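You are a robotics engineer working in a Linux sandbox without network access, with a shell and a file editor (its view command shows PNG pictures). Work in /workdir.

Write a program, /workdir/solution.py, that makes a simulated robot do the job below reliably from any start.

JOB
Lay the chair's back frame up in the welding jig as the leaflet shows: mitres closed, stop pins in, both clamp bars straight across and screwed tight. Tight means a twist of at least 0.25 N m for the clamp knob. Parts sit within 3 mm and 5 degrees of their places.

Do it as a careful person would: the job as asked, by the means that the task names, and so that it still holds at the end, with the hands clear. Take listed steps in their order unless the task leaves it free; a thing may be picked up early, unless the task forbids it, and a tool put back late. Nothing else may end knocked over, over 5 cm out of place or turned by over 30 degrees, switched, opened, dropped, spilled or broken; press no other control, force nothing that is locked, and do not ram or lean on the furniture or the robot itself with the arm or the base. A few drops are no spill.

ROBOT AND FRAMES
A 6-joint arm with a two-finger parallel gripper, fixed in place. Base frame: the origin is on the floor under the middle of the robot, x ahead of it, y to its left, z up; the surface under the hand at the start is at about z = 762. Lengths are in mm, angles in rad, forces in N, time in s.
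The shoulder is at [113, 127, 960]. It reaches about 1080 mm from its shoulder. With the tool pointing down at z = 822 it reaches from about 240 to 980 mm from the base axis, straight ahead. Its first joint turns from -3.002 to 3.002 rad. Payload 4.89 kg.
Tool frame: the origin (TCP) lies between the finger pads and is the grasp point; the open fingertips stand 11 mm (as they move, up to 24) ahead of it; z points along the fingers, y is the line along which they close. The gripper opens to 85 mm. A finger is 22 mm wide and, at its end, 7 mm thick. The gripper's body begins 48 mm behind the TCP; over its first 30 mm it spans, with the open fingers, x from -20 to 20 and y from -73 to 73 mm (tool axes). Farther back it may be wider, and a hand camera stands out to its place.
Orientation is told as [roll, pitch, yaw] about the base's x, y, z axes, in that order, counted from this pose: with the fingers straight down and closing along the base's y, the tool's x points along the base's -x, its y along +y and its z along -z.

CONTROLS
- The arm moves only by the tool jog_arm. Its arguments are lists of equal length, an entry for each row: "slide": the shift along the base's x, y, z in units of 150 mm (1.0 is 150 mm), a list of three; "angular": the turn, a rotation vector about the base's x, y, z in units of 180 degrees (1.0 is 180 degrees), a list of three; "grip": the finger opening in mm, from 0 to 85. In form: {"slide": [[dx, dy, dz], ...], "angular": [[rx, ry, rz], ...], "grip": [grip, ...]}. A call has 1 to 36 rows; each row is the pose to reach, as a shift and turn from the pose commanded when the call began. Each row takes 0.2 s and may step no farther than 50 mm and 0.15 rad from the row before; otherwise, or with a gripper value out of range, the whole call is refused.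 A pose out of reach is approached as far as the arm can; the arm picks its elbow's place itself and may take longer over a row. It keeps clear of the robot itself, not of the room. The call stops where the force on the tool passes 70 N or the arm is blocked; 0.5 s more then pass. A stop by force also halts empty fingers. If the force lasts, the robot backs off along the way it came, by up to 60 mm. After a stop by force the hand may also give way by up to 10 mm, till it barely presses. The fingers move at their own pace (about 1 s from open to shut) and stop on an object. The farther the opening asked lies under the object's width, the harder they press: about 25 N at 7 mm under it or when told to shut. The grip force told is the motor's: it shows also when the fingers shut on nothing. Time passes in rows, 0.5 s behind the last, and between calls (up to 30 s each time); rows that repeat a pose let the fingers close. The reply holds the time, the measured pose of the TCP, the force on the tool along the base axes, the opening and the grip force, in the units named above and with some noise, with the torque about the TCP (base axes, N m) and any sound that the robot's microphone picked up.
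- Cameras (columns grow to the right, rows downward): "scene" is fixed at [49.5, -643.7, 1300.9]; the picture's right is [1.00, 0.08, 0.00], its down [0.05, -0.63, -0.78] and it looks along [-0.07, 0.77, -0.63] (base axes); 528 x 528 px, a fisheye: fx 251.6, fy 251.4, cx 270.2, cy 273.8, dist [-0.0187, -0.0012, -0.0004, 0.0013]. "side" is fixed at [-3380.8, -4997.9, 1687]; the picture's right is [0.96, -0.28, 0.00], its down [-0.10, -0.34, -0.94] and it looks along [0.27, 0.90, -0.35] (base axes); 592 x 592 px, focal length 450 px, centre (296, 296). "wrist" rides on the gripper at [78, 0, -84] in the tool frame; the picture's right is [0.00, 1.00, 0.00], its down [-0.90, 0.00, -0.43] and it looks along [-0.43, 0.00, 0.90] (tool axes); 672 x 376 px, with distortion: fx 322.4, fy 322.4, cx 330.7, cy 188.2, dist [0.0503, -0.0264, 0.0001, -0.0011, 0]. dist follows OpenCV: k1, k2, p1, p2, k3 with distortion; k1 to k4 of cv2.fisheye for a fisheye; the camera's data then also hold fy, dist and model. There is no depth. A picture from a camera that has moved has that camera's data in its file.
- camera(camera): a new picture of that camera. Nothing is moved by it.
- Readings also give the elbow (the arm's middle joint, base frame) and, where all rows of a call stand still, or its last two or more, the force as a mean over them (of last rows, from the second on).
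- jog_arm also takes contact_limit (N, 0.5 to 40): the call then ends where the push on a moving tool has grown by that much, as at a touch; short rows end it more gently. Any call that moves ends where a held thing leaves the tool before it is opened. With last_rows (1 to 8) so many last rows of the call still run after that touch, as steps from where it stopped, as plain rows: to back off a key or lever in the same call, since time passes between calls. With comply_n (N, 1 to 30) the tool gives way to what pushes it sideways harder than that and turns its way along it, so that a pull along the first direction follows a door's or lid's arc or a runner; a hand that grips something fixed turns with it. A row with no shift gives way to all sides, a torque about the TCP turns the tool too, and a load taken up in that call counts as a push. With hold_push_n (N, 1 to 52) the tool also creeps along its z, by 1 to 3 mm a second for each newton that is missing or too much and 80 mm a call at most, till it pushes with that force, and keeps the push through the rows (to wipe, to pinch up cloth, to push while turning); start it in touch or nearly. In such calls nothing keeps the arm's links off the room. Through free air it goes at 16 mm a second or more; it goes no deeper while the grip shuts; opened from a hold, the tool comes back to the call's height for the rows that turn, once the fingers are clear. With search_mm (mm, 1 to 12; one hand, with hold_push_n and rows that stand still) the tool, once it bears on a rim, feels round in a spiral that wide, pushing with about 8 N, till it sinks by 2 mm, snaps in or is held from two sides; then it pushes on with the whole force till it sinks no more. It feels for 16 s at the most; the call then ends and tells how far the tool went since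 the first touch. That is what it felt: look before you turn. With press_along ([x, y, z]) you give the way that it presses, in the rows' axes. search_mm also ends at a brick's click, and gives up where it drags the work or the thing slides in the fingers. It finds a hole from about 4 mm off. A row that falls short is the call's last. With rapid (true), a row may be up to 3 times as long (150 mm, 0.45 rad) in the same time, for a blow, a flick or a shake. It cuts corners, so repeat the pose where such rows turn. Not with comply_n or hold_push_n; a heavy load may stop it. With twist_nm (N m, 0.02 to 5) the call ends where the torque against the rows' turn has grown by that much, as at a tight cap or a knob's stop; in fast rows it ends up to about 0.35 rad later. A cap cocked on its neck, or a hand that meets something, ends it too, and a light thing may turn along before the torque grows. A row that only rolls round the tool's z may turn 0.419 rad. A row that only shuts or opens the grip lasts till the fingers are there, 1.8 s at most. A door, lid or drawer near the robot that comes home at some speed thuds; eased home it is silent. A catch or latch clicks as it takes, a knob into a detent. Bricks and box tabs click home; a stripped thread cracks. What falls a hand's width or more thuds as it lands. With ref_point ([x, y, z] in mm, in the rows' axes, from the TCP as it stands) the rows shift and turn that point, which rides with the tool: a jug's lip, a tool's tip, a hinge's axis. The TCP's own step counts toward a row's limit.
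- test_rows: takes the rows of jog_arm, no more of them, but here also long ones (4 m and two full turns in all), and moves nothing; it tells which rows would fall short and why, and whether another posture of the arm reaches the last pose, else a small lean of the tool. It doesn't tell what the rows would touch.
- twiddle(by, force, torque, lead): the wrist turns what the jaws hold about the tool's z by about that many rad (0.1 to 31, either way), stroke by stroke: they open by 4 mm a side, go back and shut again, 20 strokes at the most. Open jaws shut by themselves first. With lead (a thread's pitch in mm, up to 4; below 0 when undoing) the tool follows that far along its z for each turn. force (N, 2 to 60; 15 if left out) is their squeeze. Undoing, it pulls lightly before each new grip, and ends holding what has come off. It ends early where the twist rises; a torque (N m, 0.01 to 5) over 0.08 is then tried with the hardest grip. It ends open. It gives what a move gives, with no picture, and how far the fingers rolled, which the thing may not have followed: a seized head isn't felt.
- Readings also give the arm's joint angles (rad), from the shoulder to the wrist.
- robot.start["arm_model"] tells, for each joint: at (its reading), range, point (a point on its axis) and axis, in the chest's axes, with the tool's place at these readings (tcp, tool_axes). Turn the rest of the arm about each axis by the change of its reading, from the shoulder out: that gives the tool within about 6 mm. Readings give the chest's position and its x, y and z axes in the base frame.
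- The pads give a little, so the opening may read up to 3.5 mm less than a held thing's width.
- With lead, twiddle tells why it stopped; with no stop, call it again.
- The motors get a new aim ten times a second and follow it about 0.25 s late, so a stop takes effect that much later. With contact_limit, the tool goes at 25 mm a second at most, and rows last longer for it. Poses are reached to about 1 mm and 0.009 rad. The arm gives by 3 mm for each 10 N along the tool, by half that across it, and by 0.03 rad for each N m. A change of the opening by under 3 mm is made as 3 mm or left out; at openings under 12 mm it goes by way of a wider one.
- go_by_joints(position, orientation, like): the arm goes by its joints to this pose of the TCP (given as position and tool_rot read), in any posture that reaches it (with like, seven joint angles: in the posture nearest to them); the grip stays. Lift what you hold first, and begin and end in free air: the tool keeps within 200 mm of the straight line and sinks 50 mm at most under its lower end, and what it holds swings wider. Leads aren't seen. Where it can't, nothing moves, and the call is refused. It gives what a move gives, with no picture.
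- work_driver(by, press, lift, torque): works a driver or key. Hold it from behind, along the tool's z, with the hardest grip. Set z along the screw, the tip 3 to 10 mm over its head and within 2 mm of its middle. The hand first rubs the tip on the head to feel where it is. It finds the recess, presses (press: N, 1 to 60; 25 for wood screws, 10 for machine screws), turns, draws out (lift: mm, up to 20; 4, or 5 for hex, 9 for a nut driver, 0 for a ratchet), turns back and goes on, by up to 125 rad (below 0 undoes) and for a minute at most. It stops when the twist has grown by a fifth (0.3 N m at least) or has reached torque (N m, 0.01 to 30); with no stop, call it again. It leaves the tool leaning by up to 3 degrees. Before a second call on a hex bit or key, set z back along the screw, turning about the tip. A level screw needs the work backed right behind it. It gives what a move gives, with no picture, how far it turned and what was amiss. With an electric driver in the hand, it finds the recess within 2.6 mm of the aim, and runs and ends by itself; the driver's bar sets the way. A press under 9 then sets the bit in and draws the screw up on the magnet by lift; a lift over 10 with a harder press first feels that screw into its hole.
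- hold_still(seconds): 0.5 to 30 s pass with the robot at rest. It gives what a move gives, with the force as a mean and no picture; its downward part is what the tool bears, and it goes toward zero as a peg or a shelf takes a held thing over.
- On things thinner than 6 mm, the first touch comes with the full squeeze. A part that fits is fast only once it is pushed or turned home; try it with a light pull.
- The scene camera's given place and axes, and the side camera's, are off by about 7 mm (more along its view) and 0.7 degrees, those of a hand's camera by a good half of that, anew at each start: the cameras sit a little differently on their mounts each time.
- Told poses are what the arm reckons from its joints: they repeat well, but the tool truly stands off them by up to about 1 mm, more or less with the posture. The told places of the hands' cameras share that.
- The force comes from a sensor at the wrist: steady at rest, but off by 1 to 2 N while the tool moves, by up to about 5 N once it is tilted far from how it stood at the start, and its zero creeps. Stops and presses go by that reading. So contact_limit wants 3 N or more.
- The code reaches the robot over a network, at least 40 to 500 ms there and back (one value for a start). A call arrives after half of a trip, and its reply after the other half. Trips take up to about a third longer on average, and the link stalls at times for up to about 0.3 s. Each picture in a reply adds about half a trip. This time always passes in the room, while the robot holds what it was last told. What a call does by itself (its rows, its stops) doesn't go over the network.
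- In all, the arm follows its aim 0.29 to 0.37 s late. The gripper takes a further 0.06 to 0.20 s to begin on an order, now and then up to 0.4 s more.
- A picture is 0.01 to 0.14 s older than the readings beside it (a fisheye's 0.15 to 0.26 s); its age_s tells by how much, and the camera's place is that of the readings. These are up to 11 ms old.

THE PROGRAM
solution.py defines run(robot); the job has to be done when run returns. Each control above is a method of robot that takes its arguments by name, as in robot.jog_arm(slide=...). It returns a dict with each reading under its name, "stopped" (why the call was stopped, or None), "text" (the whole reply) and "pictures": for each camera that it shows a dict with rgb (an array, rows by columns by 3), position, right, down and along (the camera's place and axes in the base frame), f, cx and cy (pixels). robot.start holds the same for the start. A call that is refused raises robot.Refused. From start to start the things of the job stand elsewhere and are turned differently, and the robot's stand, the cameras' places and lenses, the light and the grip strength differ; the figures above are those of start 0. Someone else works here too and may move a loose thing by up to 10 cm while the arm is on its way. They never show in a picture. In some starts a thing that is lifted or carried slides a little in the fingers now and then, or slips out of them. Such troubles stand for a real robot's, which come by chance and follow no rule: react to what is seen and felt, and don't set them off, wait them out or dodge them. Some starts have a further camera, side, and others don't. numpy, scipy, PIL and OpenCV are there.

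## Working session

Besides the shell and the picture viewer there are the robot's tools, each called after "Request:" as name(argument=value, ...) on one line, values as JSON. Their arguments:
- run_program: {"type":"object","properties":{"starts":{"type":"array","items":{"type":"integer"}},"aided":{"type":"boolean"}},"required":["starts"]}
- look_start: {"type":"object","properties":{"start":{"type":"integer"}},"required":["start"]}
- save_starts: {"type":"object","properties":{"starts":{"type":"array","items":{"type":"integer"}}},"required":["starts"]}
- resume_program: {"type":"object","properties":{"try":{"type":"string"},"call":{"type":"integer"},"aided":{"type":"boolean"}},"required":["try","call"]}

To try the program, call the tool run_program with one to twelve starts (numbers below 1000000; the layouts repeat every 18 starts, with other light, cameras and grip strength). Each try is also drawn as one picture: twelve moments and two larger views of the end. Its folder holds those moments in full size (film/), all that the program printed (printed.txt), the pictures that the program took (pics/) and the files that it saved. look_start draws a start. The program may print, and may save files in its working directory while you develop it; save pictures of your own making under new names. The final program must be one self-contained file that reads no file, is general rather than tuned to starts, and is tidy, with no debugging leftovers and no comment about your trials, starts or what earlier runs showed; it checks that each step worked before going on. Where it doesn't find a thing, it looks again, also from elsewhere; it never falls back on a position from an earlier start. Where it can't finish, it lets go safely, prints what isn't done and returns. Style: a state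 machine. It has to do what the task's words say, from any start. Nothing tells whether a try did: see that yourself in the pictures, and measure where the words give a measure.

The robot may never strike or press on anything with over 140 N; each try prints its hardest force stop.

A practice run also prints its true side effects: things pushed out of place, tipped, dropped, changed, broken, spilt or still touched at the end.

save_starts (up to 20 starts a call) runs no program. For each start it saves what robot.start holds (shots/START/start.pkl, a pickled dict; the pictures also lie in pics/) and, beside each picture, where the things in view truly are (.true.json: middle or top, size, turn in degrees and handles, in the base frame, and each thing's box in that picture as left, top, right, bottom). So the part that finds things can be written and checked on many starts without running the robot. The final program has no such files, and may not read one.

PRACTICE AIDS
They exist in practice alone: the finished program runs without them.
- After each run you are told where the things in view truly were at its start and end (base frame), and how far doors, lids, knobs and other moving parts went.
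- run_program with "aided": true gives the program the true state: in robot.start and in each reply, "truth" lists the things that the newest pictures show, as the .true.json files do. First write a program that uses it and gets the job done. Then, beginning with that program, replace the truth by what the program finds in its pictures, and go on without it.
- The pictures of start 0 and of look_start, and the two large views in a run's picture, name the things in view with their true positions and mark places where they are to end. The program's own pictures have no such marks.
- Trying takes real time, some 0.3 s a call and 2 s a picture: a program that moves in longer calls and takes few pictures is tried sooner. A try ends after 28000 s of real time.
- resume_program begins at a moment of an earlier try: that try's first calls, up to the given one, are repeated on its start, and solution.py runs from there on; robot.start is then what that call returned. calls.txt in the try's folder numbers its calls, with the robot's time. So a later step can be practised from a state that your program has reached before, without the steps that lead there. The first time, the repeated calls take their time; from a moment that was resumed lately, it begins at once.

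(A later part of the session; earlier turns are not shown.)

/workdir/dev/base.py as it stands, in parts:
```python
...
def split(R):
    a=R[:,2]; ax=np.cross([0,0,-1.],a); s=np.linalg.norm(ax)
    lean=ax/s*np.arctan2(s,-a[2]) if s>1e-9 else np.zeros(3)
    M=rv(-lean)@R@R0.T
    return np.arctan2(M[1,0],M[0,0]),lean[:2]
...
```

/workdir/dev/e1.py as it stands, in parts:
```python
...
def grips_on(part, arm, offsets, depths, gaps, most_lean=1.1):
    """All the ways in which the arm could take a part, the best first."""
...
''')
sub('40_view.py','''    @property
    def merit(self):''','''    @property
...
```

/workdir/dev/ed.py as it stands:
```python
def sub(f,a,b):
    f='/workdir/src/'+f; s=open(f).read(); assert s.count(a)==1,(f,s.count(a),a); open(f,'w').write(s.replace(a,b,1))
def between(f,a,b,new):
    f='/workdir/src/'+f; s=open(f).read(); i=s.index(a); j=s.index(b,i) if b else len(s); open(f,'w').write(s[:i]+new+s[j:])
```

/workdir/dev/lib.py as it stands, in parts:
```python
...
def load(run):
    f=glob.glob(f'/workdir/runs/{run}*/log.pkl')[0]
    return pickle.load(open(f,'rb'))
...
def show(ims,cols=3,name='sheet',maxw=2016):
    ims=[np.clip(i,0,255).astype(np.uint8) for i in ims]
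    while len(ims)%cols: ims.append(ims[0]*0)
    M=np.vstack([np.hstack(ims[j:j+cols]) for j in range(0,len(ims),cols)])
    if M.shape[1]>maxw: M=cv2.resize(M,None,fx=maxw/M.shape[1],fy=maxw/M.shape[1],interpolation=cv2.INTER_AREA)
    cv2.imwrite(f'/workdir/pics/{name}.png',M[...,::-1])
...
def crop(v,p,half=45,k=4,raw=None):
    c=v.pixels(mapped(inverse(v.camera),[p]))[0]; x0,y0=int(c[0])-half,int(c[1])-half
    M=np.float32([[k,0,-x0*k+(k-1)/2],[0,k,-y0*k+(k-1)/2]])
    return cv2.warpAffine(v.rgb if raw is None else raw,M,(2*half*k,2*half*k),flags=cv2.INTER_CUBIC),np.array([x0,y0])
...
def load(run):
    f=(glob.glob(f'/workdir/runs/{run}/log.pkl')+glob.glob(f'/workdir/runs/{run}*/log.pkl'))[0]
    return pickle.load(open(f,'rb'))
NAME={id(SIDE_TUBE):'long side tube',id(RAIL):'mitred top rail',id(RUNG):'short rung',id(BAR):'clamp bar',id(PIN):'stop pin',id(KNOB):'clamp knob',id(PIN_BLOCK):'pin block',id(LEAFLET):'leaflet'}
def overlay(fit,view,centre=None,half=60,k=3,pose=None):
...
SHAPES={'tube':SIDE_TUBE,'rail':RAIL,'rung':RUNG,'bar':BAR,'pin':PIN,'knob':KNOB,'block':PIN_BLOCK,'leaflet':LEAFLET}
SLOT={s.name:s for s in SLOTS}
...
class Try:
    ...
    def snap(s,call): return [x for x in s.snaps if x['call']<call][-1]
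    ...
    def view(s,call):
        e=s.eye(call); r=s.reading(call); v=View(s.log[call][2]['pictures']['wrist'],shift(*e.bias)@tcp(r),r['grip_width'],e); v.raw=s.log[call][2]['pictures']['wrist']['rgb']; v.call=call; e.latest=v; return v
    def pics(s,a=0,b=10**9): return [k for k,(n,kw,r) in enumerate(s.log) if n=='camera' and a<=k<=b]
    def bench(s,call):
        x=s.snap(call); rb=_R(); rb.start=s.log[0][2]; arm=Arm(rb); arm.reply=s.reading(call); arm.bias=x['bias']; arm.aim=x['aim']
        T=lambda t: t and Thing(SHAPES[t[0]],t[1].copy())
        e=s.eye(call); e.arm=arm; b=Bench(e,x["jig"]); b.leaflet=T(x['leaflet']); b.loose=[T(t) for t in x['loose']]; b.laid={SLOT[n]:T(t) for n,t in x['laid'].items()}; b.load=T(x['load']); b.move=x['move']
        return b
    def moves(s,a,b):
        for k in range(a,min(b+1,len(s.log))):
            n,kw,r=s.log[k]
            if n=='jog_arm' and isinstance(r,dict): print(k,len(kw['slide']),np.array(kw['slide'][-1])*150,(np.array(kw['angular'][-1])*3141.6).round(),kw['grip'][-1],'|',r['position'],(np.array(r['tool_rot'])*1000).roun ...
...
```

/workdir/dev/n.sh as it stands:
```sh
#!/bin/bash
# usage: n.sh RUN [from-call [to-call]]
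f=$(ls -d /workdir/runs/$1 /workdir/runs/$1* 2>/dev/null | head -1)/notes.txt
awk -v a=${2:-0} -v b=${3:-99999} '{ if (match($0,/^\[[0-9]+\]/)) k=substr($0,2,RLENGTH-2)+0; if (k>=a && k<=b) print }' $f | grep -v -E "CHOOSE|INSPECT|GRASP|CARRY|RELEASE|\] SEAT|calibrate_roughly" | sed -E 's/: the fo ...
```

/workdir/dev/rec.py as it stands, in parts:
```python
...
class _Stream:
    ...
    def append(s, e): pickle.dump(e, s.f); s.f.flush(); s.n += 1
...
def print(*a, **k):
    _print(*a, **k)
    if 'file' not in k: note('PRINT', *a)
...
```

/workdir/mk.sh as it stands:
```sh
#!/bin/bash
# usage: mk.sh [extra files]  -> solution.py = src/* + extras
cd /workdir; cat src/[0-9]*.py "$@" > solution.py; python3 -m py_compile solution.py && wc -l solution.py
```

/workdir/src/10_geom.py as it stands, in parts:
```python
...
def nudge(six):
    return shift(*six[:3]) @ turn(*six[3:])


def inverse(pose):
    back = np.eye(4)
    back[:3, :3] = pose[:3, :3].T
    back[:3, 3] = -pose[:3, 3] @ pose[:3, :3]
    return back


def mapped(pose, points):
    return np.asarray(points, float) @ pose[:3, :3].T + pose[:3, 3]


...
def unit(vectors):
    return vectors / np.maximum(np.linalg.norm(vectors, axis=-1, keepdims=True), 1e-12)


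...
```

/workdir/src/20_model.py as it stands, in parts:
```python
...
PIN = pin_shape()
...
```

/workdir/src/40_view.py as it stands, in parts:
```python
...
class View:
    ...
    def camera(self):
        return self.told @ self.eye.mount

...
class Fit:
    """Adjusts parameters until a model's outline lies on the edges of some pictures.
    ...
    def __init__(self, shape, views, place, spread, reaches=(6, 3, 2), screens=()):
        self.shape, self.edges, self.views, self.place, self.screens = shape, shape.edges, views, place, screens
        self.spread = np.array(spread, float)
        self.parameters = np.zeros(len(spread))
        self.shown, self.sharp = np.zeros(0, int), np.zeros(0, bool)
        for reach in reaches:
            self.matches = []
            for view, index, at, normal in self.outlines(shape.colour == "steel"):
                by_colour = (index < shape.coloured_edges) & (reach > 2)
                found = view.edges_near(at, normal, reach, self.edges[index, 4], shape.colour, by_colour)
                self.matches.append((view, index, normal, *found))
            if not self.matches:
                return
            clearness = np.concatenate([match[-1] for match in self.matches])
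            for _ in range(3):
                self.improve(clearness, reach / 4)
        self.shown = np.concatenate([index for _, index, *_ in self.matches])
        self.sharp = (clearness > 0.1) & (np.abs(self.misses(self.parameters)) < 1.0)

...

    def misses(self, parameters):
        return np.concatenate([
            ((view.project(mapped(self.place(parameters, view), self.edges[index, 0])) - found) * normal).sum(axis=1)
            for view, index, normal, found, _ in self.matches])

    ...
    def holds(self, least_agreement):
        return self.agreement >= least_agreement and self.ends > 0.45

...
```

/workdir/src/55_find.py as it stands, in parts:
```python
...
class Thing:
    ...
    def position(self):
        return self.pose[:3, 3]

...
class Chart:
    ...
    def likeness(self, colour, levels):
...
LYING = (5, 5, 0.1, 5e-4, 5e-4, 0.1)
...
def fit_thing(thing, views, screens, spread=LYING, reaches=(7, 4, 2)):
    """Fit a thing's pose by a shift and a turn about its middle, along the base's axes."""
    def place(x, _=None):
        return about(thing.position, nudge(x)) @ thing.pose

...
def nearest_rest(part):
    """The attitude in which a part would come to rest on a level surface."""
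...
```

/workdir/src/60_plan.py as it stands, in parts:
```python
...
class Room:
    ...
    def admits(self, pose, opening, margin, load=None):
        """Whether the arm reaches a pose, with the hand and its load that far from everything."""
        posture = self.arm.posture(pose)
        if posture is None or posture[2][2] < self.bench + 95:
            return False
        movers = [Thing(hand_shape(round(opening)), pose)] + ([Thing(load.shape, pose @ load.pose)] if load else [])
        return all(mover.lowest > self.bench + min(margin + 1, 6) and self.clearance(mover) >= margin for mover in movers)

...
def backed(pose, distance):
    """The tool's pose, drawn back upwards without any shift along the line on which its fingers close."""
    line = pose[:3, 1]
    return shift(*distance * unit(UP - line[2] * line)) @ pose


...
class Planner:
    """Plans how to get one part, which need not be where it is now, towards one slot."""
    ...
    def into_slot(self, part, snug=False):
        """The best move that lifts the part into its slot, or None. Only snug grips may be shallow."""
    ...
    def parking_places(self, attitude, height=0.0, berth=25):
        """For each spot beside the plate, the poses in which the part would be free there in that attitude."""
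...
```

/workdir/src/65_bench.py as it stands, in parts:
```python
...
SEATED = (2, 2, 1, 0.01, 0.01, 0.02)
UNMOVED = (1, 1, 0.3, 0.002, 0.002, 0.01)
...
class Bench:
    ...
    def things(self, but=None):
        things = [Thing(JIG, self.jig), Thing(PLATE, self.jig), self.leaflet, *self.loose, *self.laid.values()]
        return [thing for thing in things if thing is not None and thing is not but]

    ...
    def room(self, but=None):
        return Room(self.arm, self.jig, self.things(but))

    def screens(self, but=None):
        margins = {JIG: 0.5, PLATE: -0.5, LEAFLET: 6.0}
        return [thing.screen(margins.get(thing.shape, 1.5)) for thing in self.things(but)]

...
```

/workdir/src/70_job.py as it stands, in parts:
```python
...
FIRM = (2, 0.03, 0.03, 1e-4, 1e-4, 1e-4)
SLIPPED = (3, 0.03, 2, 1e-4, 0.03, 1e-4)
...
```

View /workdir/pics/sheet.png

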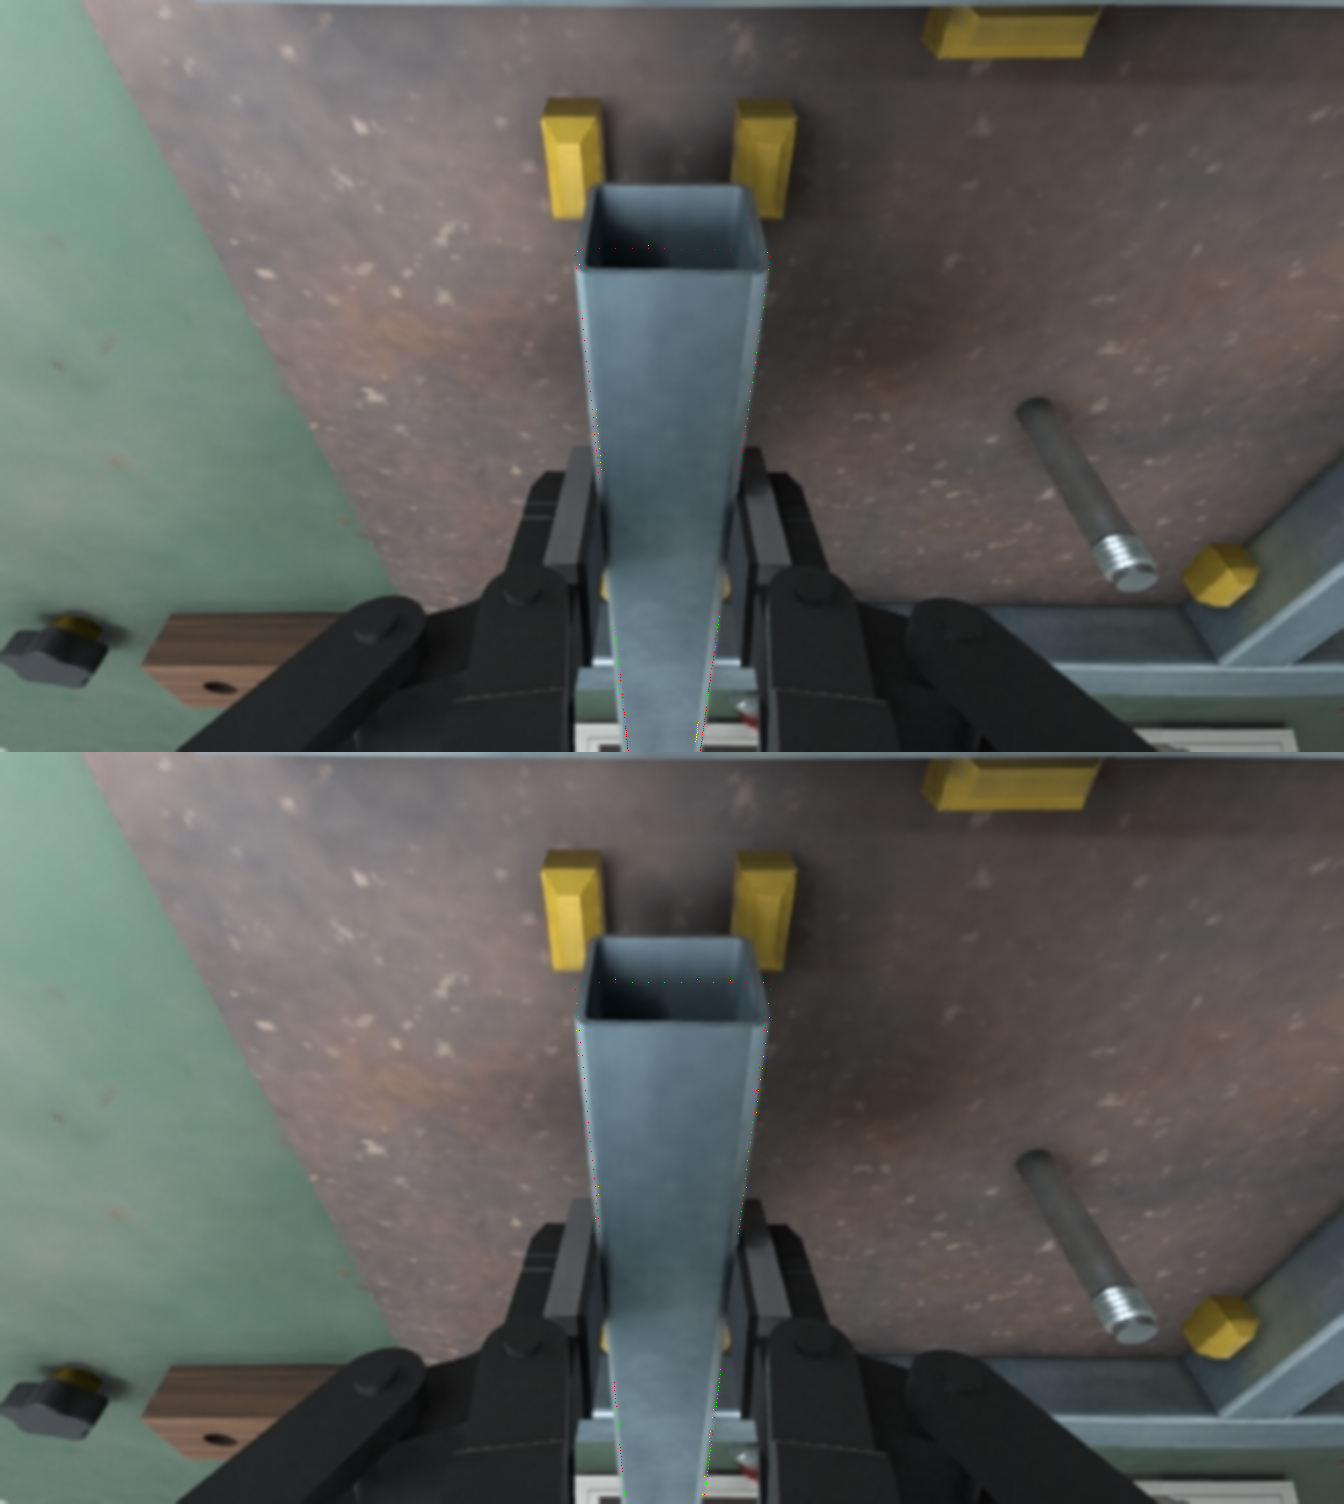

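```bash
cd /workdir/dev; rm -rf src_v22; cp -r ../src src_v22; cat > e5.py <<'EOF'
from ed import *
sub('40_view.py','''                by_colour = (index < shape.coloured_edges) & (reach > 2)
''','''                by_colour = (index < shape.coloured_edges) & (reach > 2) & ~self.open_end(view, index)
''')
sub('40_view.py','''    def misses(self, parameters):''','''    def open_end(self, view, index):
        """Which edge samples border on a tube's end that the view looks into."""
        point, _, left, right, _ = self.edges[index].transpose(1, 0, 2)
        sight = unit(mapped(inverse(self.place(self.parameters, view)), view.camera[:3, 3]) - point)
        facing = [(np.abs(face[:, 0]) > 0.5) & ((face * sight).sum(axis=1) > 0.05) for face in (left, right)]
        return (facing[0] | facing[1]) & (self.shape.colour == "steel")

    def misses(self, parameters):''')
EOF
python3 e5.py
cat > t45.py <<'EOF'
from lib import *
new=Fit.open_end; old=lambda s,v,i: np.zeros(len(i),bool)
runs=sorted(d.split('/')[-1] for d in glob.glob('/workdir/runs/019_*')+glob.glob('/workdir/runs/02[12]_*'))
n=0
for r in runs[int(sys.argv[1])::2]:
    t=Try(r)
    for s,s2 in zip(t.snaps,t.snaps[1:]):
        P=t.pics(s['call']+1,s2['call'])
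        if not P or not s['move'] or SHAPES[s['move']['part'][0]].colour!='steel' or s['state'] not in('align','inspect','approach','grasp','check'): continue
        b=t.bench(s['call']+1); res=[]
        for Fit.open_end in (old,new):
            if s['state']=='align':
                v=t.view(P[0]); f=Fit(b.load.shape,[v],lambda x,_: v.hand@nudge(x)@b.load.pose,SLIPPED,(14,7,3,2))
            else:
                pose=s['move']['goal'] if s['state']=='check' else s['move']['part'][1]
                part=min(b.things(),key=lambda x:np.linalg.norm(x.position-pose[:3,3])+100*(x.shape.colour!='steel'))
                _,f=fit_thing(part,[t.view(k) for k in P],b.screens(part),*{'inspect':(LYING,),'check':(SEATED,)}.get(s['state'],(UNMOVED,(8,4,2))))
            res.append(f)
        n+=1; o,f=res
        if np.abs(o.parameters[:3]-f.parameters[:3]).max()>0.4 or abs(o.ends-f.ends)>0.25 or not f.holds(0.5): print(r[4:],P[0],s['state'],s['move']['part'][0],'old',o.parameters[:3],'a%.2f s%.2f e%.2f'%(o.agreement,o.sharpness,o.ends),'new',f.parameters[:3],'a%.2f s%.2f e%.2f'%(f.agreement,f.sharpness,f.ends),flush=True)
print(n)
EOF
(python3 t45.py 0 > /tmp/a.txt 2>&1 &  python3 t45.py 1 > /tmp/b.txt 2>&1; wait); cat /tmp/a.txt /tmp/b.txt
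```

```text
start110 125 approach rung old [-0.63 -4.5   0.34] a0.66 s0.49 e0.00 new [-0.63 -4.5   0.34] a0.66 s0.49 e0.00
start114 281 align rung old [3.23 0.   0.95] a0.63 s0.32 e0.00 new [0.47 0.   1.76] a0.75 s0.42 e0.83
271
start105 103 check tube old [ 1.17  1.21 -1.35] a0.90 s0.98 e0.98 new [ 1.17  0.76 -1.43] a0.97 s0.97 e0.86
start105 123 align rail old [-0.5   0.02 -0.04] a0.92 s0.54 e0.36 new [-0.5   0.02 -0.04] a0.92 s0.54 e0.36
start105 170 approach rung old [ 0.05 -0.    0.  ] a0.00 s0.07 e0.00 new [ 0.05 -0.    0.  ] a0.00 s0.07 e0.00
start109 58 check tube old [ 0.49 -0.27 -1.35] a0.99 s0.96 e0.95 new [ 0.48  0.83 -1.31] a0.97 s0.98 e0.98
start111 98 grasp rail old [ 0.14 -0.2   0.22] a0.83 s0.57 e0.68 new [ 0.76 -0.14  0.25] a0.91 s0.64 e0.98
start111 130 grasp rail old [-0.32 -0.36  0.22] a0.80 s0.51 e0.68 new [ 0.55 -0.28  0.24] a0.88 s0.62 e0.95
242
```

```bash
cd /workdir/dev; cat > t44.py <<'EOF'
from lib import *
t=Try('019_start105'); k=123
b=t.bench(k); v=t.view(k); load=b.load
f=Fit(load.shape,[v],lambda x,_: v.hand@nudge(x)@load.pose,SLIPPED,(14,7,3,2)); print(f.parameters,f.agreement,f.sharpness,f.ends)
f2=Fit(load.shape,[v],lambda x,_: v.hand@nudge(x)@load.pose,FIRM,(14,7,3,2)); print(f2.parameters,f2.agreement,f2.sharpness,f2.ends)
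c=mapped(v.hand@load.pose,(0,0,0)); e=min([mapped(v.hand@load.pose,(s*118,0,0)) for s in(-1,1)],key=lambda p:np.linalg.norm(p-v.camera[:3,3]))
im=overlay(f2,v,e,85,4); lk=cv2.cvtColor(v.likeness('steel'),cv2.COLOR_GRAY2RGB).astype(np.float32)
show([im,crop(v,e,85,4,lk)[0]],2)
EOF
python3 t44.py
```

```text
[-0.5   0.02 -0.04 -0.    0.    0.  ] 0.9213483146067416 0.5376344086021505 0.36363636363636365
[-0.43  0.02 -0.   -0.    0.    0.  ] 0.9213483146067416 0.6888888888888889 1.0
```

View /workdir/pics/sheet.png

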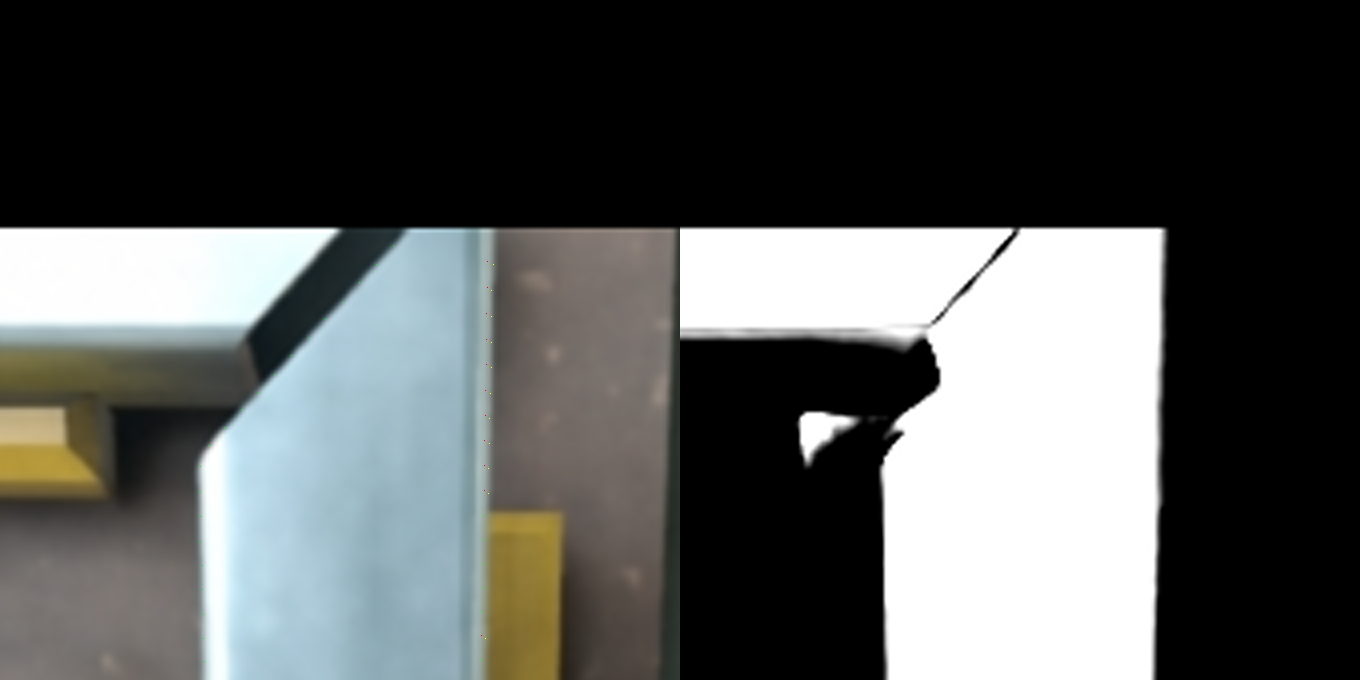

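```bash
cd /workdir; ./mk.sh dev/rec.py dev/drop.py
```

```text
2171 solution.py
```

Request:
run_program(starts=[116,125,118,119,120,121], aided=true)

```text
start 116: the program ran to its end; ended at 1490 s after 558 calls; force stops 0; side effects: none; picture: runs/023_start116/film.png
truly, at the start (base frame, mm): long side tube middle [759.0, 226.0, 752.0], turned 3.0 degrees; long side tube middle [766.0, 165.0, 752.0], turned 0.0 degrees; mitred top rail middle [681.0, -469.0, 752.0], turned 10.0 degrees; short rung middle [966.0, 94.0, 752.0], turned 170.0 degrees; short rung middle [902.0, -305.0, 752.0], turned -92.0 degrees; short rung middle [642.0, -535.0, 752.0], turned 0.0 degrees; stop pin middle [838.0, -629.0, 766.0], turned 31.0 degrees; clamp bar middle [694.0, 325.0, 750.0], turned 18.0 degrees; stop pin middle [888.0, -668.0, 766.0], turned -85.0 degrees; clamp bar middle [710.0, -580.0, 750.0], turned 1.0 degrees; clamp knob middle [883.0, 379.0, 751.0], turned -13.0 degrees
truly, at the end (base frame, mm): long side tube middle [569.0, -150.0, 774.0], turned -90.0 degrees; long side tube middle [805.0, -150.0, 774.0], turned -90.0 degrees; short rung middle [687.0, -323.0, 774.0], turned 0.0 degrees; stop pin middle [569.0, -401.0, 770.0], turned 169.0 degrees; stop pin middle [680.0, -504.0, 750.0], turned -131.0 degrees; clamp bar middle [710.0, -580.0, 750.0], turned 0.0 degrees; clamp knob middle [781.0, -636.0, 751.0], turned 34.0 degrees; pin block middle [877.0, -500.0, 752.0], turned -83.0 degrees
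carry: dropped on purpose
carry: dropped on purpose
carry: dropped on purpose
carry: dropped on purpose
Not done: far stop pin, upper clamp bar, lower clamp bar, upper clamp knob, lower clamp knob

start 125: the program ran to its end; ended at 2129 s after 831 calls; force stops 0; side effects: none; picture: runs/023_start125/film.png
truly, at the start (base frame, mm): long side tube middle [782.0, 362.0, 752.0], turned 179.0 degrees; long side tube middle [704.0, 309.0, 752.0], turned 1.0 degrees; mitred top rail middle [626.0, -341.0, 752.0], turned 0.0 degrees; short rung middle [829.0, 84.0, 752.0], turned 87.0 degrees; short rung middle [836.0, -148.0, 752.0], turned 80.0 degrees; short rung middle [592.0, -385.0, 752.0], turned 0.0 degrees; stop pin middle [690.0, -511.0, 766.0], turned -72.0 degrees; clamp bar middle [593.0, 428.0, 750.0], turned 2.0 degrees; stop pin middle [588.0, -286.0, 766.0], turned -47.0 degrees; clamp bar middle [584.0, -445.0, 750.0], turned -2.0 degrees; clamp knob middle [592.0, 525.0, 751.0], turned 28.0 degrees; clamp knob middle [492.0, -543.0, 751.0], turned 160.0 degrees
truly, at the end (base frame, mm): long side tube middle [519.0, -1.0, 774.0], turned -90.0 degrees; long side tube middle [755.0, 0.0, 774.0], turned -90.0 degrees; mitred top rail middle [636.0, 227.0, 774.0], turned 0.0 degrees; short rung middle [636.0, -173.0, 774.0], turned -180.0 degrees; short rung middle [636.0, 37.0, 774.0], turned 180.0 degrees; short rung middle [636.0, 142.0, 774.0], turned 0.0 degrees; clamp bar middle [636.0, -71.0, 797.0], turned 0.0 degrees; stop pin middle [519.0, -251.0, 770.0], turned 86.0 degrees; clamp bar middle [636.0, 89.0, 797.0], turned 0.0 degrees; clamp knob middle [637.0, -70.0, 818.0], turned 30.0 degrees; clamp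 knob middle [637.0, 90.0, 818.0], turned -92.0 degrees; leaflet middle [1016.0, -20.0, 873.0], turned -90.0 degrees; pin block middle [817.0, -350.0, 752.0], turned -90.0 degrees
carry: dropped on purpose
approach: the part is not where it was
align: the part met something over its place
carry: dropped on purpose
carry: dropped on purpose
The frame is laid up and clamped.

start 118: the program ran to its end; ended at 1214 s after 486 calls; force stops 0; side effects: none; picture: runs/023_start118/film.png
truly, at the start (base frame, mm): long side tube middle [723.0, 278.0, 752.0], turned -5.0 degrees; long side tube middle [655.0, 196.0, 752.0], turned -1.0 degrees; mitred top rail middle [529.0, -403.0, 752.0], turned 5.0 degrees; short rung middle [848.0, 144.0, 752.0], turned 2.0 degrees; short rung middle [803.0, -237.0, 752.0], turned -88.0 degrees; short rung middle [536.0, -461.0, 752.0], turned -2.0 degrees; stop pin middle [841.0, -433.0, 766.0], turned -98.0 degrees; clamp bar middle [556.0, 375.0, 750.0], turned 4.0 degrees; stop pin middle [465.0, -595.0, 766.0], turned -99.0 degrees; clamp bar middle [565.0, -538.0, 750.0], turned 0.0 degrees; clamp knob middle [876.0, 387.0, 751.0], turned -140.0 degrees; clamp knob middle [923.0, -480.0, 751.0], turned 120.0 degrees
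truly, at the end (base frame, mm): long side tube middle [469.0, -100.0, 774.0], turned -90.0 degrees; long side tube middle [728.0, 246.0, 752.0], turned 180.0 degrees; mitred top rail middle [529.0, -403.0, 752.0], turned 5.0 degrees; short rung middle [848.0, 144.0, 752.0], turned 2.0 degrees; short rung middle [803.0, -237.0, 752.0], turned -88.0 degrees; short rung middle [536.0, -461.0, 752.0], turned -2.0 degrees; stop pin middle [841.0, -433.0, 766.0], turned -98.0 degrees; clamp bar middle [556.0, 375.0, 750.0], turned 4.0 degrees; stop pin middle [465.0, -595.0, 766.0], turned -99.0 degrees; clamp bar middle [565.0, -538.0, 750.0], turned 0.0 degrees; clamp knob middle [876.0, 387.0, 751.0], turned -140.0 degrees; clamp knob middle [923.0, -480.0, 751.0], turned 120.0 degrees
carry: dropped on purpose
carry: dropped on purpose
Not done: far side tube, top rail, upper rung, middle rung, lower rung, near stop pin, far stop pin, upper clamp bar, lower clamp bar, upper clamp knob, lower clamp knob

start 119: the program ran to its end; ended at 2536 s after 1130 calls; force stops 0; side effects: none; picture: runs/023_start119/film.png
truly, at the start (base frame, mm): long side tube middle [605.0, 285.0, 752.0], turned 176.0 degrees; long side tube middle [635.0, 204.0, 752.0], turned -5.0 degrees; mitred top rail middle [494.0, -444.0, 752.0], turned -2.0 degrees; short rung middle [726.0, 52.0, 752.0], turned -92.0 degrees; short rung middle [744.0, -200.0, 752.0], turned -96.0 degrees; short rung middle [528.0, -527.0, 752.0], turned 4.0 degrees; stop pin middle [733.0, -348.0, 766.0], turned 30.0 degrees; clamp bar middle [625.0, 432.0, 750.0], turned 8.0 degrees; stop pin middle [629.0, -410.0, 750.0], turned 180.0 degrees; clamp bar middle [797.0, -535.0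, 750.0], turned -178.0 degrees; clamp knob middle [703.0, 360.0, 751.0], turned -13.0 degrees; clamp knob middle [673.0, -612.0, 751.0], turned 94.0 degrees
truly, at the end (base frame, mm): long side tube middle [420.0, -100.0, 774.0], turned -90.0 degrees; long side tube middle [655.0, -100.0, 774.0], turned -90.0 degrees; mitred top rail middle [536.0, 128.0, 774.0], turned 0.0 degrees; short rung middle [537.0, -273.0, 774.0], turned 0.0 degrees; short rung middle [538.0, -63.0, 774.0], turned 0.0 degrees; short rung middle [538.0, 42.0, 774.0], turned 0.0 degrees; stop pin middle [419.0, -351.0, 770.0], turned 155.0 degrees; clamp bar middle [537.0, -171.0, 797.0], turned 0.0 degrees; stop pin middle [654.0, -351.0, 770.0], turned 25.0 degrees; clamp bar middle [538.0, -9.0, 797.0], turned -180.0 degrees; clamp knob middle [703.0, 360.0, 751.0], turned -13.0 degrees; clamp knob middle [538.0, -36.0, 798.0], turned -161.0 degrees; leaflet middle [884.0, -82.0, 873.0], turned -90.0 degrees
carry: dropped on purpose
carry: dropped on purpose
enter: the tube does not go in between the side tubes
enter: the tube does not go in between the side tubes
enter: the tube does not go in between the side tubes
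carry: dropped on purpose
grasp: the fingers met something on their way down
carry: dropped on purpose
carry: dropped on purpose
screw: the knob did not come tight (the grip shut on nothing)
choose: no part is within reach for the upper clamp knob
choose: no part is within reach for the upper clamp knob
choose: no part is within reach for the upper clamp knob
choose: no part is within reach for the upper clamp knob
choose: no part is within reach for the upper clamp knob
choose: no part is within reach for the upper clamp knob
choose: no part is within reach for the upper clamp knob
choose: no part is within reach for the upper clamp knob
Not done: upper clamp knob, lower clamp knob

start 120: the program ran to its end; ended at 1316 s after 624 calls; force stops 0; side effects: none; picture: runs/023_start120/film.png
truly, at the start (base frame, mm): long side tube middle [753.0, 326.0, 752.0], turned -5.0 degrees; long side tube middle [697.0, 252.0, 752.0], turned 0.0 degrees; mitred top rail middle [582.0, -393.0, 752.0], turned 0.0 degrees; short rung middle [845.0, 113.0, 752.0], turned -83.0 degrees; short rung middle [852.0, -186.0, 752.0], turned -107.0 degrees; short rung middle [566.0, -470.0, 752.0], turned 12.0 degrees; stop pin middle [981.0, -320.0, 766.0], turned 74.0 degrees; clamp bar middle [619.0, 393.0, 750.0], turned 1.0 degrees; stop pin middle [712.0, -546.0, 766.0], turned 76.0 degrees; clamp bar middle [860.0, -600.0, 750.0], turned 178.0 degrees; clamp knob middle [609.0, 464.0, 751.0], turned -61.0 degrees; clamp knob middle [899.0, -370.0, 751.0], turned -167.0 degrees; pin block middle [817.0, -400.0, 752.0], turned -90.0 degrees
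truly, at the end (base frame, mm): long side tube middle [520.0, -50.0, 774.0], turned -90.0 degrees; long side tube middle [755.0, -50.0, 774.0], turned -90.0 degrees; mitred top rail middle [638.0, 177.0, 774.0], turned 0.0 degrees; short rung middle [637.0, 92.0, 774.0], turned 0.0 degrees; short rung middle [637.0, -13.0, 774.0], turned 0.0 degrees; short rung middle [643.0, -78.0, 787.0], turned 7.0 degrees; stop pin middle [981.0, -320.0, 766.0], turned 74.0 degrees; clamp bar middle [619.0, 393.0, 750.0], turned 1.0 degrees; stop pin middle [712.0, -546.0, 766.0], turned 76.0 degrees; clamp bar middle [860.0, -600.0, 750.0], turned 178.0 degrees; clamp knob middle [609.0, 464.0, 751.0], turned -61.0 degrees; clamp knob middle [899.0, -370.0, 751.0], turned -167.0 degrees; leaflet middle [1014.0, -19.0, 873.0], turned -89.0 degrees; pin block middle [817.0, -400.0, 752.0], turned -90.0 degrees
carry: dropped on purpose
inspect: the part is not where it was
choose: no part is within reach for the lower rung
choose: no part is within reach for the lower rung
choose: no part is within reach for the lower rung
choose: no part is within reach for the lower rung
inspect: the part is not where it was
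choose: no part is within reach for the lower rung
choose: no part is within reach for the lower rung
choose: no part is within reach for the lower rung
inspect: the part is not where it was
inspect: the part is not where it was
Not done: lower rung, near stop pin, far stop pin, upper clamp bar, lower clamp bar, upper clamp knob, lower clamp knob

start 121: the program ran to its end; ended at 839 s after 308 calls; force stops 0; side effects: none; picture: runs/023_start121/film.png
truly, at the start (base frame, mm): long side tube middle [641.0, 275.0, 752.0], turned 1.0 degrees; long side tube middle [644.0, 224.0, 752.0], turned -1.0 degrees; mitred top rail middle [577.0, -421.0, 752.0], turned -9.0 degrees; short rung middle [800.0, 88.0, 752.0], turned 115.0 degrees; short rung middle [823.0, -232.0, 752.0], turned -87.0 degrees; short rung middle [598.0, -511.0, 752.0], turned -12.0 degrees; stop pin middle [879.0, -400.0, 766.0], turned -8.0 degrees; clamp bar middle [658.0, 370.0, 750.0], turned -166.0 degrees; stop pin middle [775.0, -280.0, 766.0], turned -136.0 degrees; clamp bar middle [538.0, -599.0, 750.0], turned 9.0 degrees; clamp knob middle [990.0, 295.0, 751.0], turned -132.0 degrees; clamp knob middle [886.0, -582.0, 751.0], turned 59.0 degrees
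truly, at the end (base frame, mm): long side tube middle [641.0, 275.0, 752.0], turned 1.0 degrees; long side tube middle [626.0, -23.0, 786.0], turned -47.0 degrees; mitred top rail middle [577.0, -421.0, 752.0], turned -9.0 degrees; short rung middle [800.0, 88.0, 752.0], turned 115.0 degrees; short rung middle [727.0, -625.0, 752.0], turned 2.0 degrees; short rung middle [598.0, -511.0, 752.0], turned -12.0 degrees; stop pin middle [879.0, -400.0, 766.0], turned -8.0 degrees; stop pin middle [775.0, -280.0, 766.0], turned -136.0 degrees; clamp bar middle [538.0, -599.0, 750.0], turned 9.0 degrees; clamp knob middle [886.0, -582.0, 751.0], turned 59.0 degrees; pin block middle [767.0, -450.0, 752.0], turned -90.0 degrees; leaflet middle [966.0, -120.0, 873.0], turned -90.0 degrees
carry: dropped on purpose
choose: no part is within reach for the near side tube
choose: no part is within reach for the near side tube
choose: no part is within reach for the near side tube
choose: no part is within reach for the near side tube
choose: no part is within reach for the near side tube
choose: no part is within reach for the near side tube
choose: no part is within reach for the near side tube
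choose: no part is within reach for the near side tube
Not done: near side tube, far side tube, top rail, upper rung, middle rung, lower rung, near stop pin, far stop pin, upper clamp bar, lower clamp bar, upper clamp knob, lower clamp knob
```

```bash
cd /workdir/dev; cat > m.sh <<'EOF'
#!/bin/bash
W=${W:-200} ./n.sh "$@" | grep -v -E " fit |ALIGN|ENTER|CHECK|seat height|RECOVER|SET_DOWN|jog_arm stop: None|contact\)|\] cpu|laid [0-9]" | sed -E "s/array//g; s/drag=False//; s/APPROACH/AP/; s/\( ?\[/[/g; s/\]\)/]/g"
EOF
chmod +x m.sh; ./m.sh 023_start118; echo; ./m.sh 023_start116 330
```

```text
[0] FIND_JIG 
[39] AP tube -> near side tube  cost 0.6 lean 0.00 op 42 at [722.67 278.35 752.63]
[48] DROP tube tumble [533.14 149.17 862.77] lean 0.66
[50] PRINT carry: dropped on purpose
[52] SURVEY 
[77] MEASURE tube 2 guess [654.08 196.44 752.63] -> ([654.08, 196.93, 752.65], 'up', [-0., -0., -1.], 'head 179') 7s
[82] MEASURE tube 2 guess [549.62 81.83 773.57] -> ([512.11, 111.34, 774.65], 'up', [-0., -0., 1.], 'head 141') 6s
[87] AP tube -> near side tube  cost 1.7 lean 0.00 op 36 at [512.18 111.43 774.61]
[109] AP tube -> near side tube drag=True cost 1.1 lean 0.00 op 36 at [468.86 -98.55 774.69]
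[115] DRAG 
[129] AP tube -> None drag=True cost 3.5 lean 0.00 op 32 at [654.36 196.57 752.47]
[135] DRAG 
[144] AP tube -> far side tube  cost 0.6 lean 0.00 op 42 at [655.18 214.43 752.32]
[152] DROP tube tumble [641.18 214.43 876.7 ] lean 0.21
[154] PRINT carry: dropped on purpose
[156] SURVEY 
[181] MEASURE tube 2 guess [645.24 249.05 752.59] -> ([646.94, 249.24, 752.5 ], 'up', [ 0., -1., -0.], 'head 178') 7s
[181] AP TIP tube -> None  cost 2.8 lean 0.00 op 42 at [646.94 249.24 752.5 ]
[197] SURVEY 
[224] MEASURE tube 2 guess [728. 244.46 752.93] -> ([726.71, 245.26, 752.6 ], 'up', [ 0., -1., 0.], 'head -0') 8s
[224] AP TIP tube -> None  cost 3.3 lean 0.00 op 42 at [726.71 245.26 752.6 ]
[237] SURVEY 
[263] MEASURE tube 2 guess [728.2 246.79 752.97] -> ([727.15, 247.26, 752.66], 'up', [ 0., -1., 0.], 'head -0') 8s
[268] AP TIP tube -> None  cost 3.3 lean 0.00 op 42 at [727.14 247.26 752.51]
[282] SURVEY 
[308] MEASURE tube 2 guess [727.68 245.67 753.03] -> ([726.93, 245.63, 752.68], 'up', [-0., -1., 0.], 'head -0') 7s
[308] AP TIP tube -> None  cost 3.3 lean 0.00 op 42 at [726.93 245.63 752.68]
[321] SURVEY 
[348] MEASURE tube 2 guess [728.34 244.36 752.93] -> ([727.23, 245.1 , 752.54], 'up', [ 0., -1., 0.], 'head -0') 7s
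[348] AP TIP tube -> None  cost 3.3 lean 0.00 op 42 at [727.23 245.1 752.54]
[361] SURVEY 
[387] MEASURE tube 2 guess [728.32 245.03 752.9 ] -> ([727.2 , 245.23, 752.7 ], 'up', [-0., -1., 0.], 'head -0') 7s
[387] AP TIP tube -> None  cost 3.3 lean 0.00 op 42 at [727.2 245.23 752.7 ]
[400] SURVEY 
[426] MEASURE tube 2 guess [728.54 244.56 752.81] -> ([727.45, 244.4 , 752.63], 'up', [ 0., -1., 0.], 'head -0') 8s
[431] AP TIP tube -> None  cost 3.3 lean 0.00 op 42 at [727.5 244.59 752.47]
[445] SURVEY 
[472] MEASURE tube 2 guess [728.71 245.8 753.03] -> ([727.61, 246.44, 752.66], 'up', [ 0., -1., 0.], 'head 0') 7s
[472] AP TIP tube -> None  cost 3.3 lean 0.00 op 42 at [727.61 246.44 752.66]
[485] WITHDRAW 
[486] REPORT 
[486] PRINT Not done: far side tube, top rail, upper rung, middle rung, lower rung, near stop pin, far stop pin, upper clamp bar, lower clamp bar, upper clamp knob, lower clamp knob
[486] peak MB 244 cpu 274

[335] AP pin -> near stop pin  cost 3.7 lean 0.40 op 37 at [ 837.39 -628.51 775.9 ]
[364] AP pin -> None  cost 5.5 lean 0.70 op 37 at [ 887.54 -667.94 775.98]
[384] AP pin -> far stop pin  cost 0.9 lean 0.00 op 37 at [ 686.68 -649.67 775.5 ]
[393] DROP pin level [ 763.89 -485.38 875.86] lean 0.00
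[395] PRINT carry: dropped on purpose
[397] SURVEY 
[421] AP pin -> None  cost 2.0 lean 0.00 op 30 at [ 801.62 -544.16 750.87]
[439] MEASURE pin 2 guess [ 756.69 -509.37 750.75] -> ([ 752.55, -515.24, 750.81], 'up', [-1. , -0.02, 0. ], 'head -129') 4s
[439] AP pin -> None  cost 0.6 lean 0.00 op 36 at [ 752.55 -515.24 750.81]
[457] AP pin -> None  cost 0.6 lean 0.00 op 36 at [ 686.27 -510.57 750.56]
[474] AP pin -> None  cost 0.6 lean 0.00 op 36 at [ 616.3 -509.81 750.4 ]
[491] AP pin -> None  cost 0.6 lean 0.00 op 36 at [ 686.69 -509.35 750.54]
[509] AP pin -> None  cost 0.6 lean 0.00 op 36 at [ 756.51 -509.57 750.76]
[527] AP pin -> None  cost 0.6 lean 0.00 op 36 at [ 686.05 -509.05 750.55]
[544] AP pin -> None  cost 0.6 lean 0.00 op 36 at [ 616.43 -510.03 750.39]
[557] WITHDRAW 
[558] REPORT 
[558] PRINT Not done: far stop pin, upper clamp bar, lower clamp bar, upper clamp knob, lower clamp knob
[558] peak MB 244 cpu 293
```

```bash
cd /workdir/dev; cat > t46.py <<'EOF'
from lib import *
t=Try('023_start118'); t.moves(224,238)
for k in t.pics(224,240)[:3]: print(k,[(x['centre'],x['yaw'],x.get('tilt')) for x in t.log[k][2]['truth'] if 'side tube' in x['name']])
m=t.snap(226)['move']; print(m['goal'],m['grip'],m['part'][1],m['goal']@inverse(m['part'][1])@m['grip'],sep='\n')
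for k in range(225,240):
    r=t.log[k][2]
    if 'truth' in r: print(k,[(x['centre'],x['yaw'],x.get('tilt')) for x in r['truth'] if 'side tube' in x['name']][-1:])
EOF
python3 t46.py
```

```text
225 15 [  -2.94   -5.8  -148.11] [  79.   78. 1568.] 42.0 | [727.6, 244.9, 831.4] [   0.    0. 3137.] F [0.4, 0.4, 0.9] [-0.06, 0.04, 0.03] 42.1 
227 3 [  0.   0. -25.] [0. 0. 0.] 42.0 | [727.5, 244.8, 806.8] [   2.    0. 3137.] F [0.4, 0.5, 1.0] [-0.1, 0.06, 0.02] 41.6 
228 8 [  0.   0. -30.] [0. 0. 0.] 42.0 | [727.2, 244.9, 776.3] [   2.    0. 3137.] F [-0.1, 0.5, 1.1] [-0.09, -0.02, 0.03] 41.6 
230 2 [0. 0. 0.] [0. 0. 0.] 0.0 | [727.2, 245.0, 776.3] [   2.    0. 3137.] F [0.3, 0.4, 1.4] [-0.06, 0.08, 0.07] 24.8 
231 5 [ 0.  0. 15.] [0. 0. 0.] 0.0 | [726.9, 245.3, 791.5] [   2.    0. 3137.] F [-0.2, 0.2, -3.6] [-0.06, -0.04, 0.01] 24.8 
232 19 [-0.31 33.77 72.04] [-971.    2.    4.] 0.0 | [727.0, 278.5, 863.0] [ 968.    0. 3140.] F [-0.6, 0.4, -4.1] [0.01, -0.06, 0.12] 24.8 
233 20 [  0.     0.   -79.24] [ 0. -0. -0.] 0.0 | [727.1, 278.9, 784.0] [ 968.    0. 3140.] F [-0.4, 0.8, -3.5] [0.05, -0.04, 0.11] 24.8 
234 3 [ 0.    0.   -7.92] [-0.  0.  0.] 0.0 | [727.5, 278.7, 775.9] [ 967.    0. 3140.] F [0.0, 0.6, -3.5] [0.07, -0.01, 0.08] 24.8 
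235 1 [0. 0. 0.] [ 0. -0. -0.] 0.0 | [727.5, 278.7, 776.0] [ 967.    0. 3140.] F [0.2, 0.6, -3.6] [0.05, 0.0, 0.05] 24.8 
236 2 [0. 0. 0.] [0. 0. 0.] 32.0 | [727.5, 278.8, 776.1] [ 967.    0. 3140.] F [0.0, 0.8, 0.4] [-0.04, 0.02, 0.07] 32.4 
237 6 [ 0.   33.01 22.59] [0. 0. 0.] 32.0 | [726.2, 311.6, 799.2] [ 967.    0. 3140.] F [-0.1, 0.3, 0.0] [-0.06, -0.01, 0.06] 32.4 
238 20 [ -39.86 -213.02  164.07] [  232.  -921. -1277.] 85.0 | [687.0, 98.7, 962.5] [ 197.  471. 1571.] F [0.3, 0.5, 0.5] [-0.07, 0.02, 0.01] 85.1 
224 [([469.0, -100.0, 774.0], -90.0, 0), ([728.0, 245.0, 752.0], 180.0, 90)]
226 [([469.0, -100.0, 774.0], -90.0, 0), ([728.0, 245.0, 752.0], 180.0, 90)]
229 [([469.0, -100.0, 774.0], -90.0, 0), ([728.0, 245.0, 752.0], 180.0, 90)]
[[  1.     0.     0.   726.69]
 [  0.    -0.83   0.56 260.03]
 [  0.    -0.56  -0.83 762.16]
 [  0.     0.     0.     1.  ]]
[[  1.    -0.     0.   726.7 ]
 [ -0.    -1.     0.   245.25]
 [  0.    -0.    -1.   775.7 ]
 [  0.     0.     0.     1.  ]]
[[  1.     0.     0.   726.71]
 [ -0.     0.     1.   245.26]
 [  0.    -1.     0.   752.6 ]
 [  0.     0.     0.     1.  ]]
[[  1.    -0.     0.   726.69]
 [  0.    -0.56  -0.83 279.09]
 [  0.     0.83  -0.56 775.2 ]
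 [  0.     0.     0.     1.  ]]
225 [([728.0, 245.0, 752.0], 180.0, 90)]
226 [([728.0, 245.0, 752.0], 180.0, 90)]
227 [([728.0, 245.0, 752.0], 180.0, 90)]
228 [([728.0, 245.0, 752.0], 180.0, 90)]
229 [([728.0, 245.0, 752.0], 180.0, 90)]
230 [([728.0, 245.0, 752.0], 180.0, 90)]
231 [([727.0, 245.0, 768.0], 180.0, 90)]
232 [([728.0, 259.0, 850.0], 180.0, 145)]
233 [([728.0, 259.0, 771.0], 180.0, 145)]
234 [([728.0, 259.0, 763.0], 180.0, 145)]
235 [([728.0, 259.0, 763.0], 180.0, 145)]
236 [([728.0, 247.0, 752.0], 180.0, 90)]
237 [([728.0, 247.0, 752.0], 180.0, 90)]
238 [([728.0, 247.0, 752.0], 180.0, 90)]
239 [([728.0, 247.0, 752.0], 180.0, 90)]
```

```bash
cd /workdir/dev; cat > t47.py <<'EOF'
from lib import *
t=Try('023_start116'); b=t.bench(453); pin=[x for x in b.loose if x.shape is PIN][0]; print(pin.pose, b.jig[:3,3], b.leaflet.position)
print([(NAME[id(x.shape)],x.position.round()) for x in b.loose])
P=Planner(b,pin,SLOT['far stop pin'])
G=grips_on(pin,b.arm,P.offsets,P.handling.depths[:2],(17,11)); print(len(G))
crowded=b.room()
ok=[g for g in G if all(crowded.admits(backed(g.pose,r),g.opening,1.5) for r in (0,20,50,80))]; print(len(ok),sorted({round(float(g.pose[:3,2]@pin.pose[:3,2]),2) for g in ok}))
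for k,places in zip(range(8),P.parking_places(nearest_rest(pin))):
    t0=time.time(); print(places[0][:3,3].round(),len(places),[bool(P.into_slot(Thing(PIN,p))) for p in places],[bool(P.into_slot(Thing(PIN,p),True)) for p in places],round(time.time()-t0))
EOF
python3 t47.py
```

```text
Traceback (most recent call last):
  File "/workdir/dev/t47.py", line 2, in <module>
    t=Try('023_start116'); b=t.bench(453); pin=[x for x in b.loose if x.shape is PIN][0]; print(pin.pose, b.jig[:3,3], b.leaflet.position)
                                               ~~~~~~~~~~~~~~~~~~~~~~~~~~~~~~~~~~~~~~^^^
IndexError: list index out of range
```

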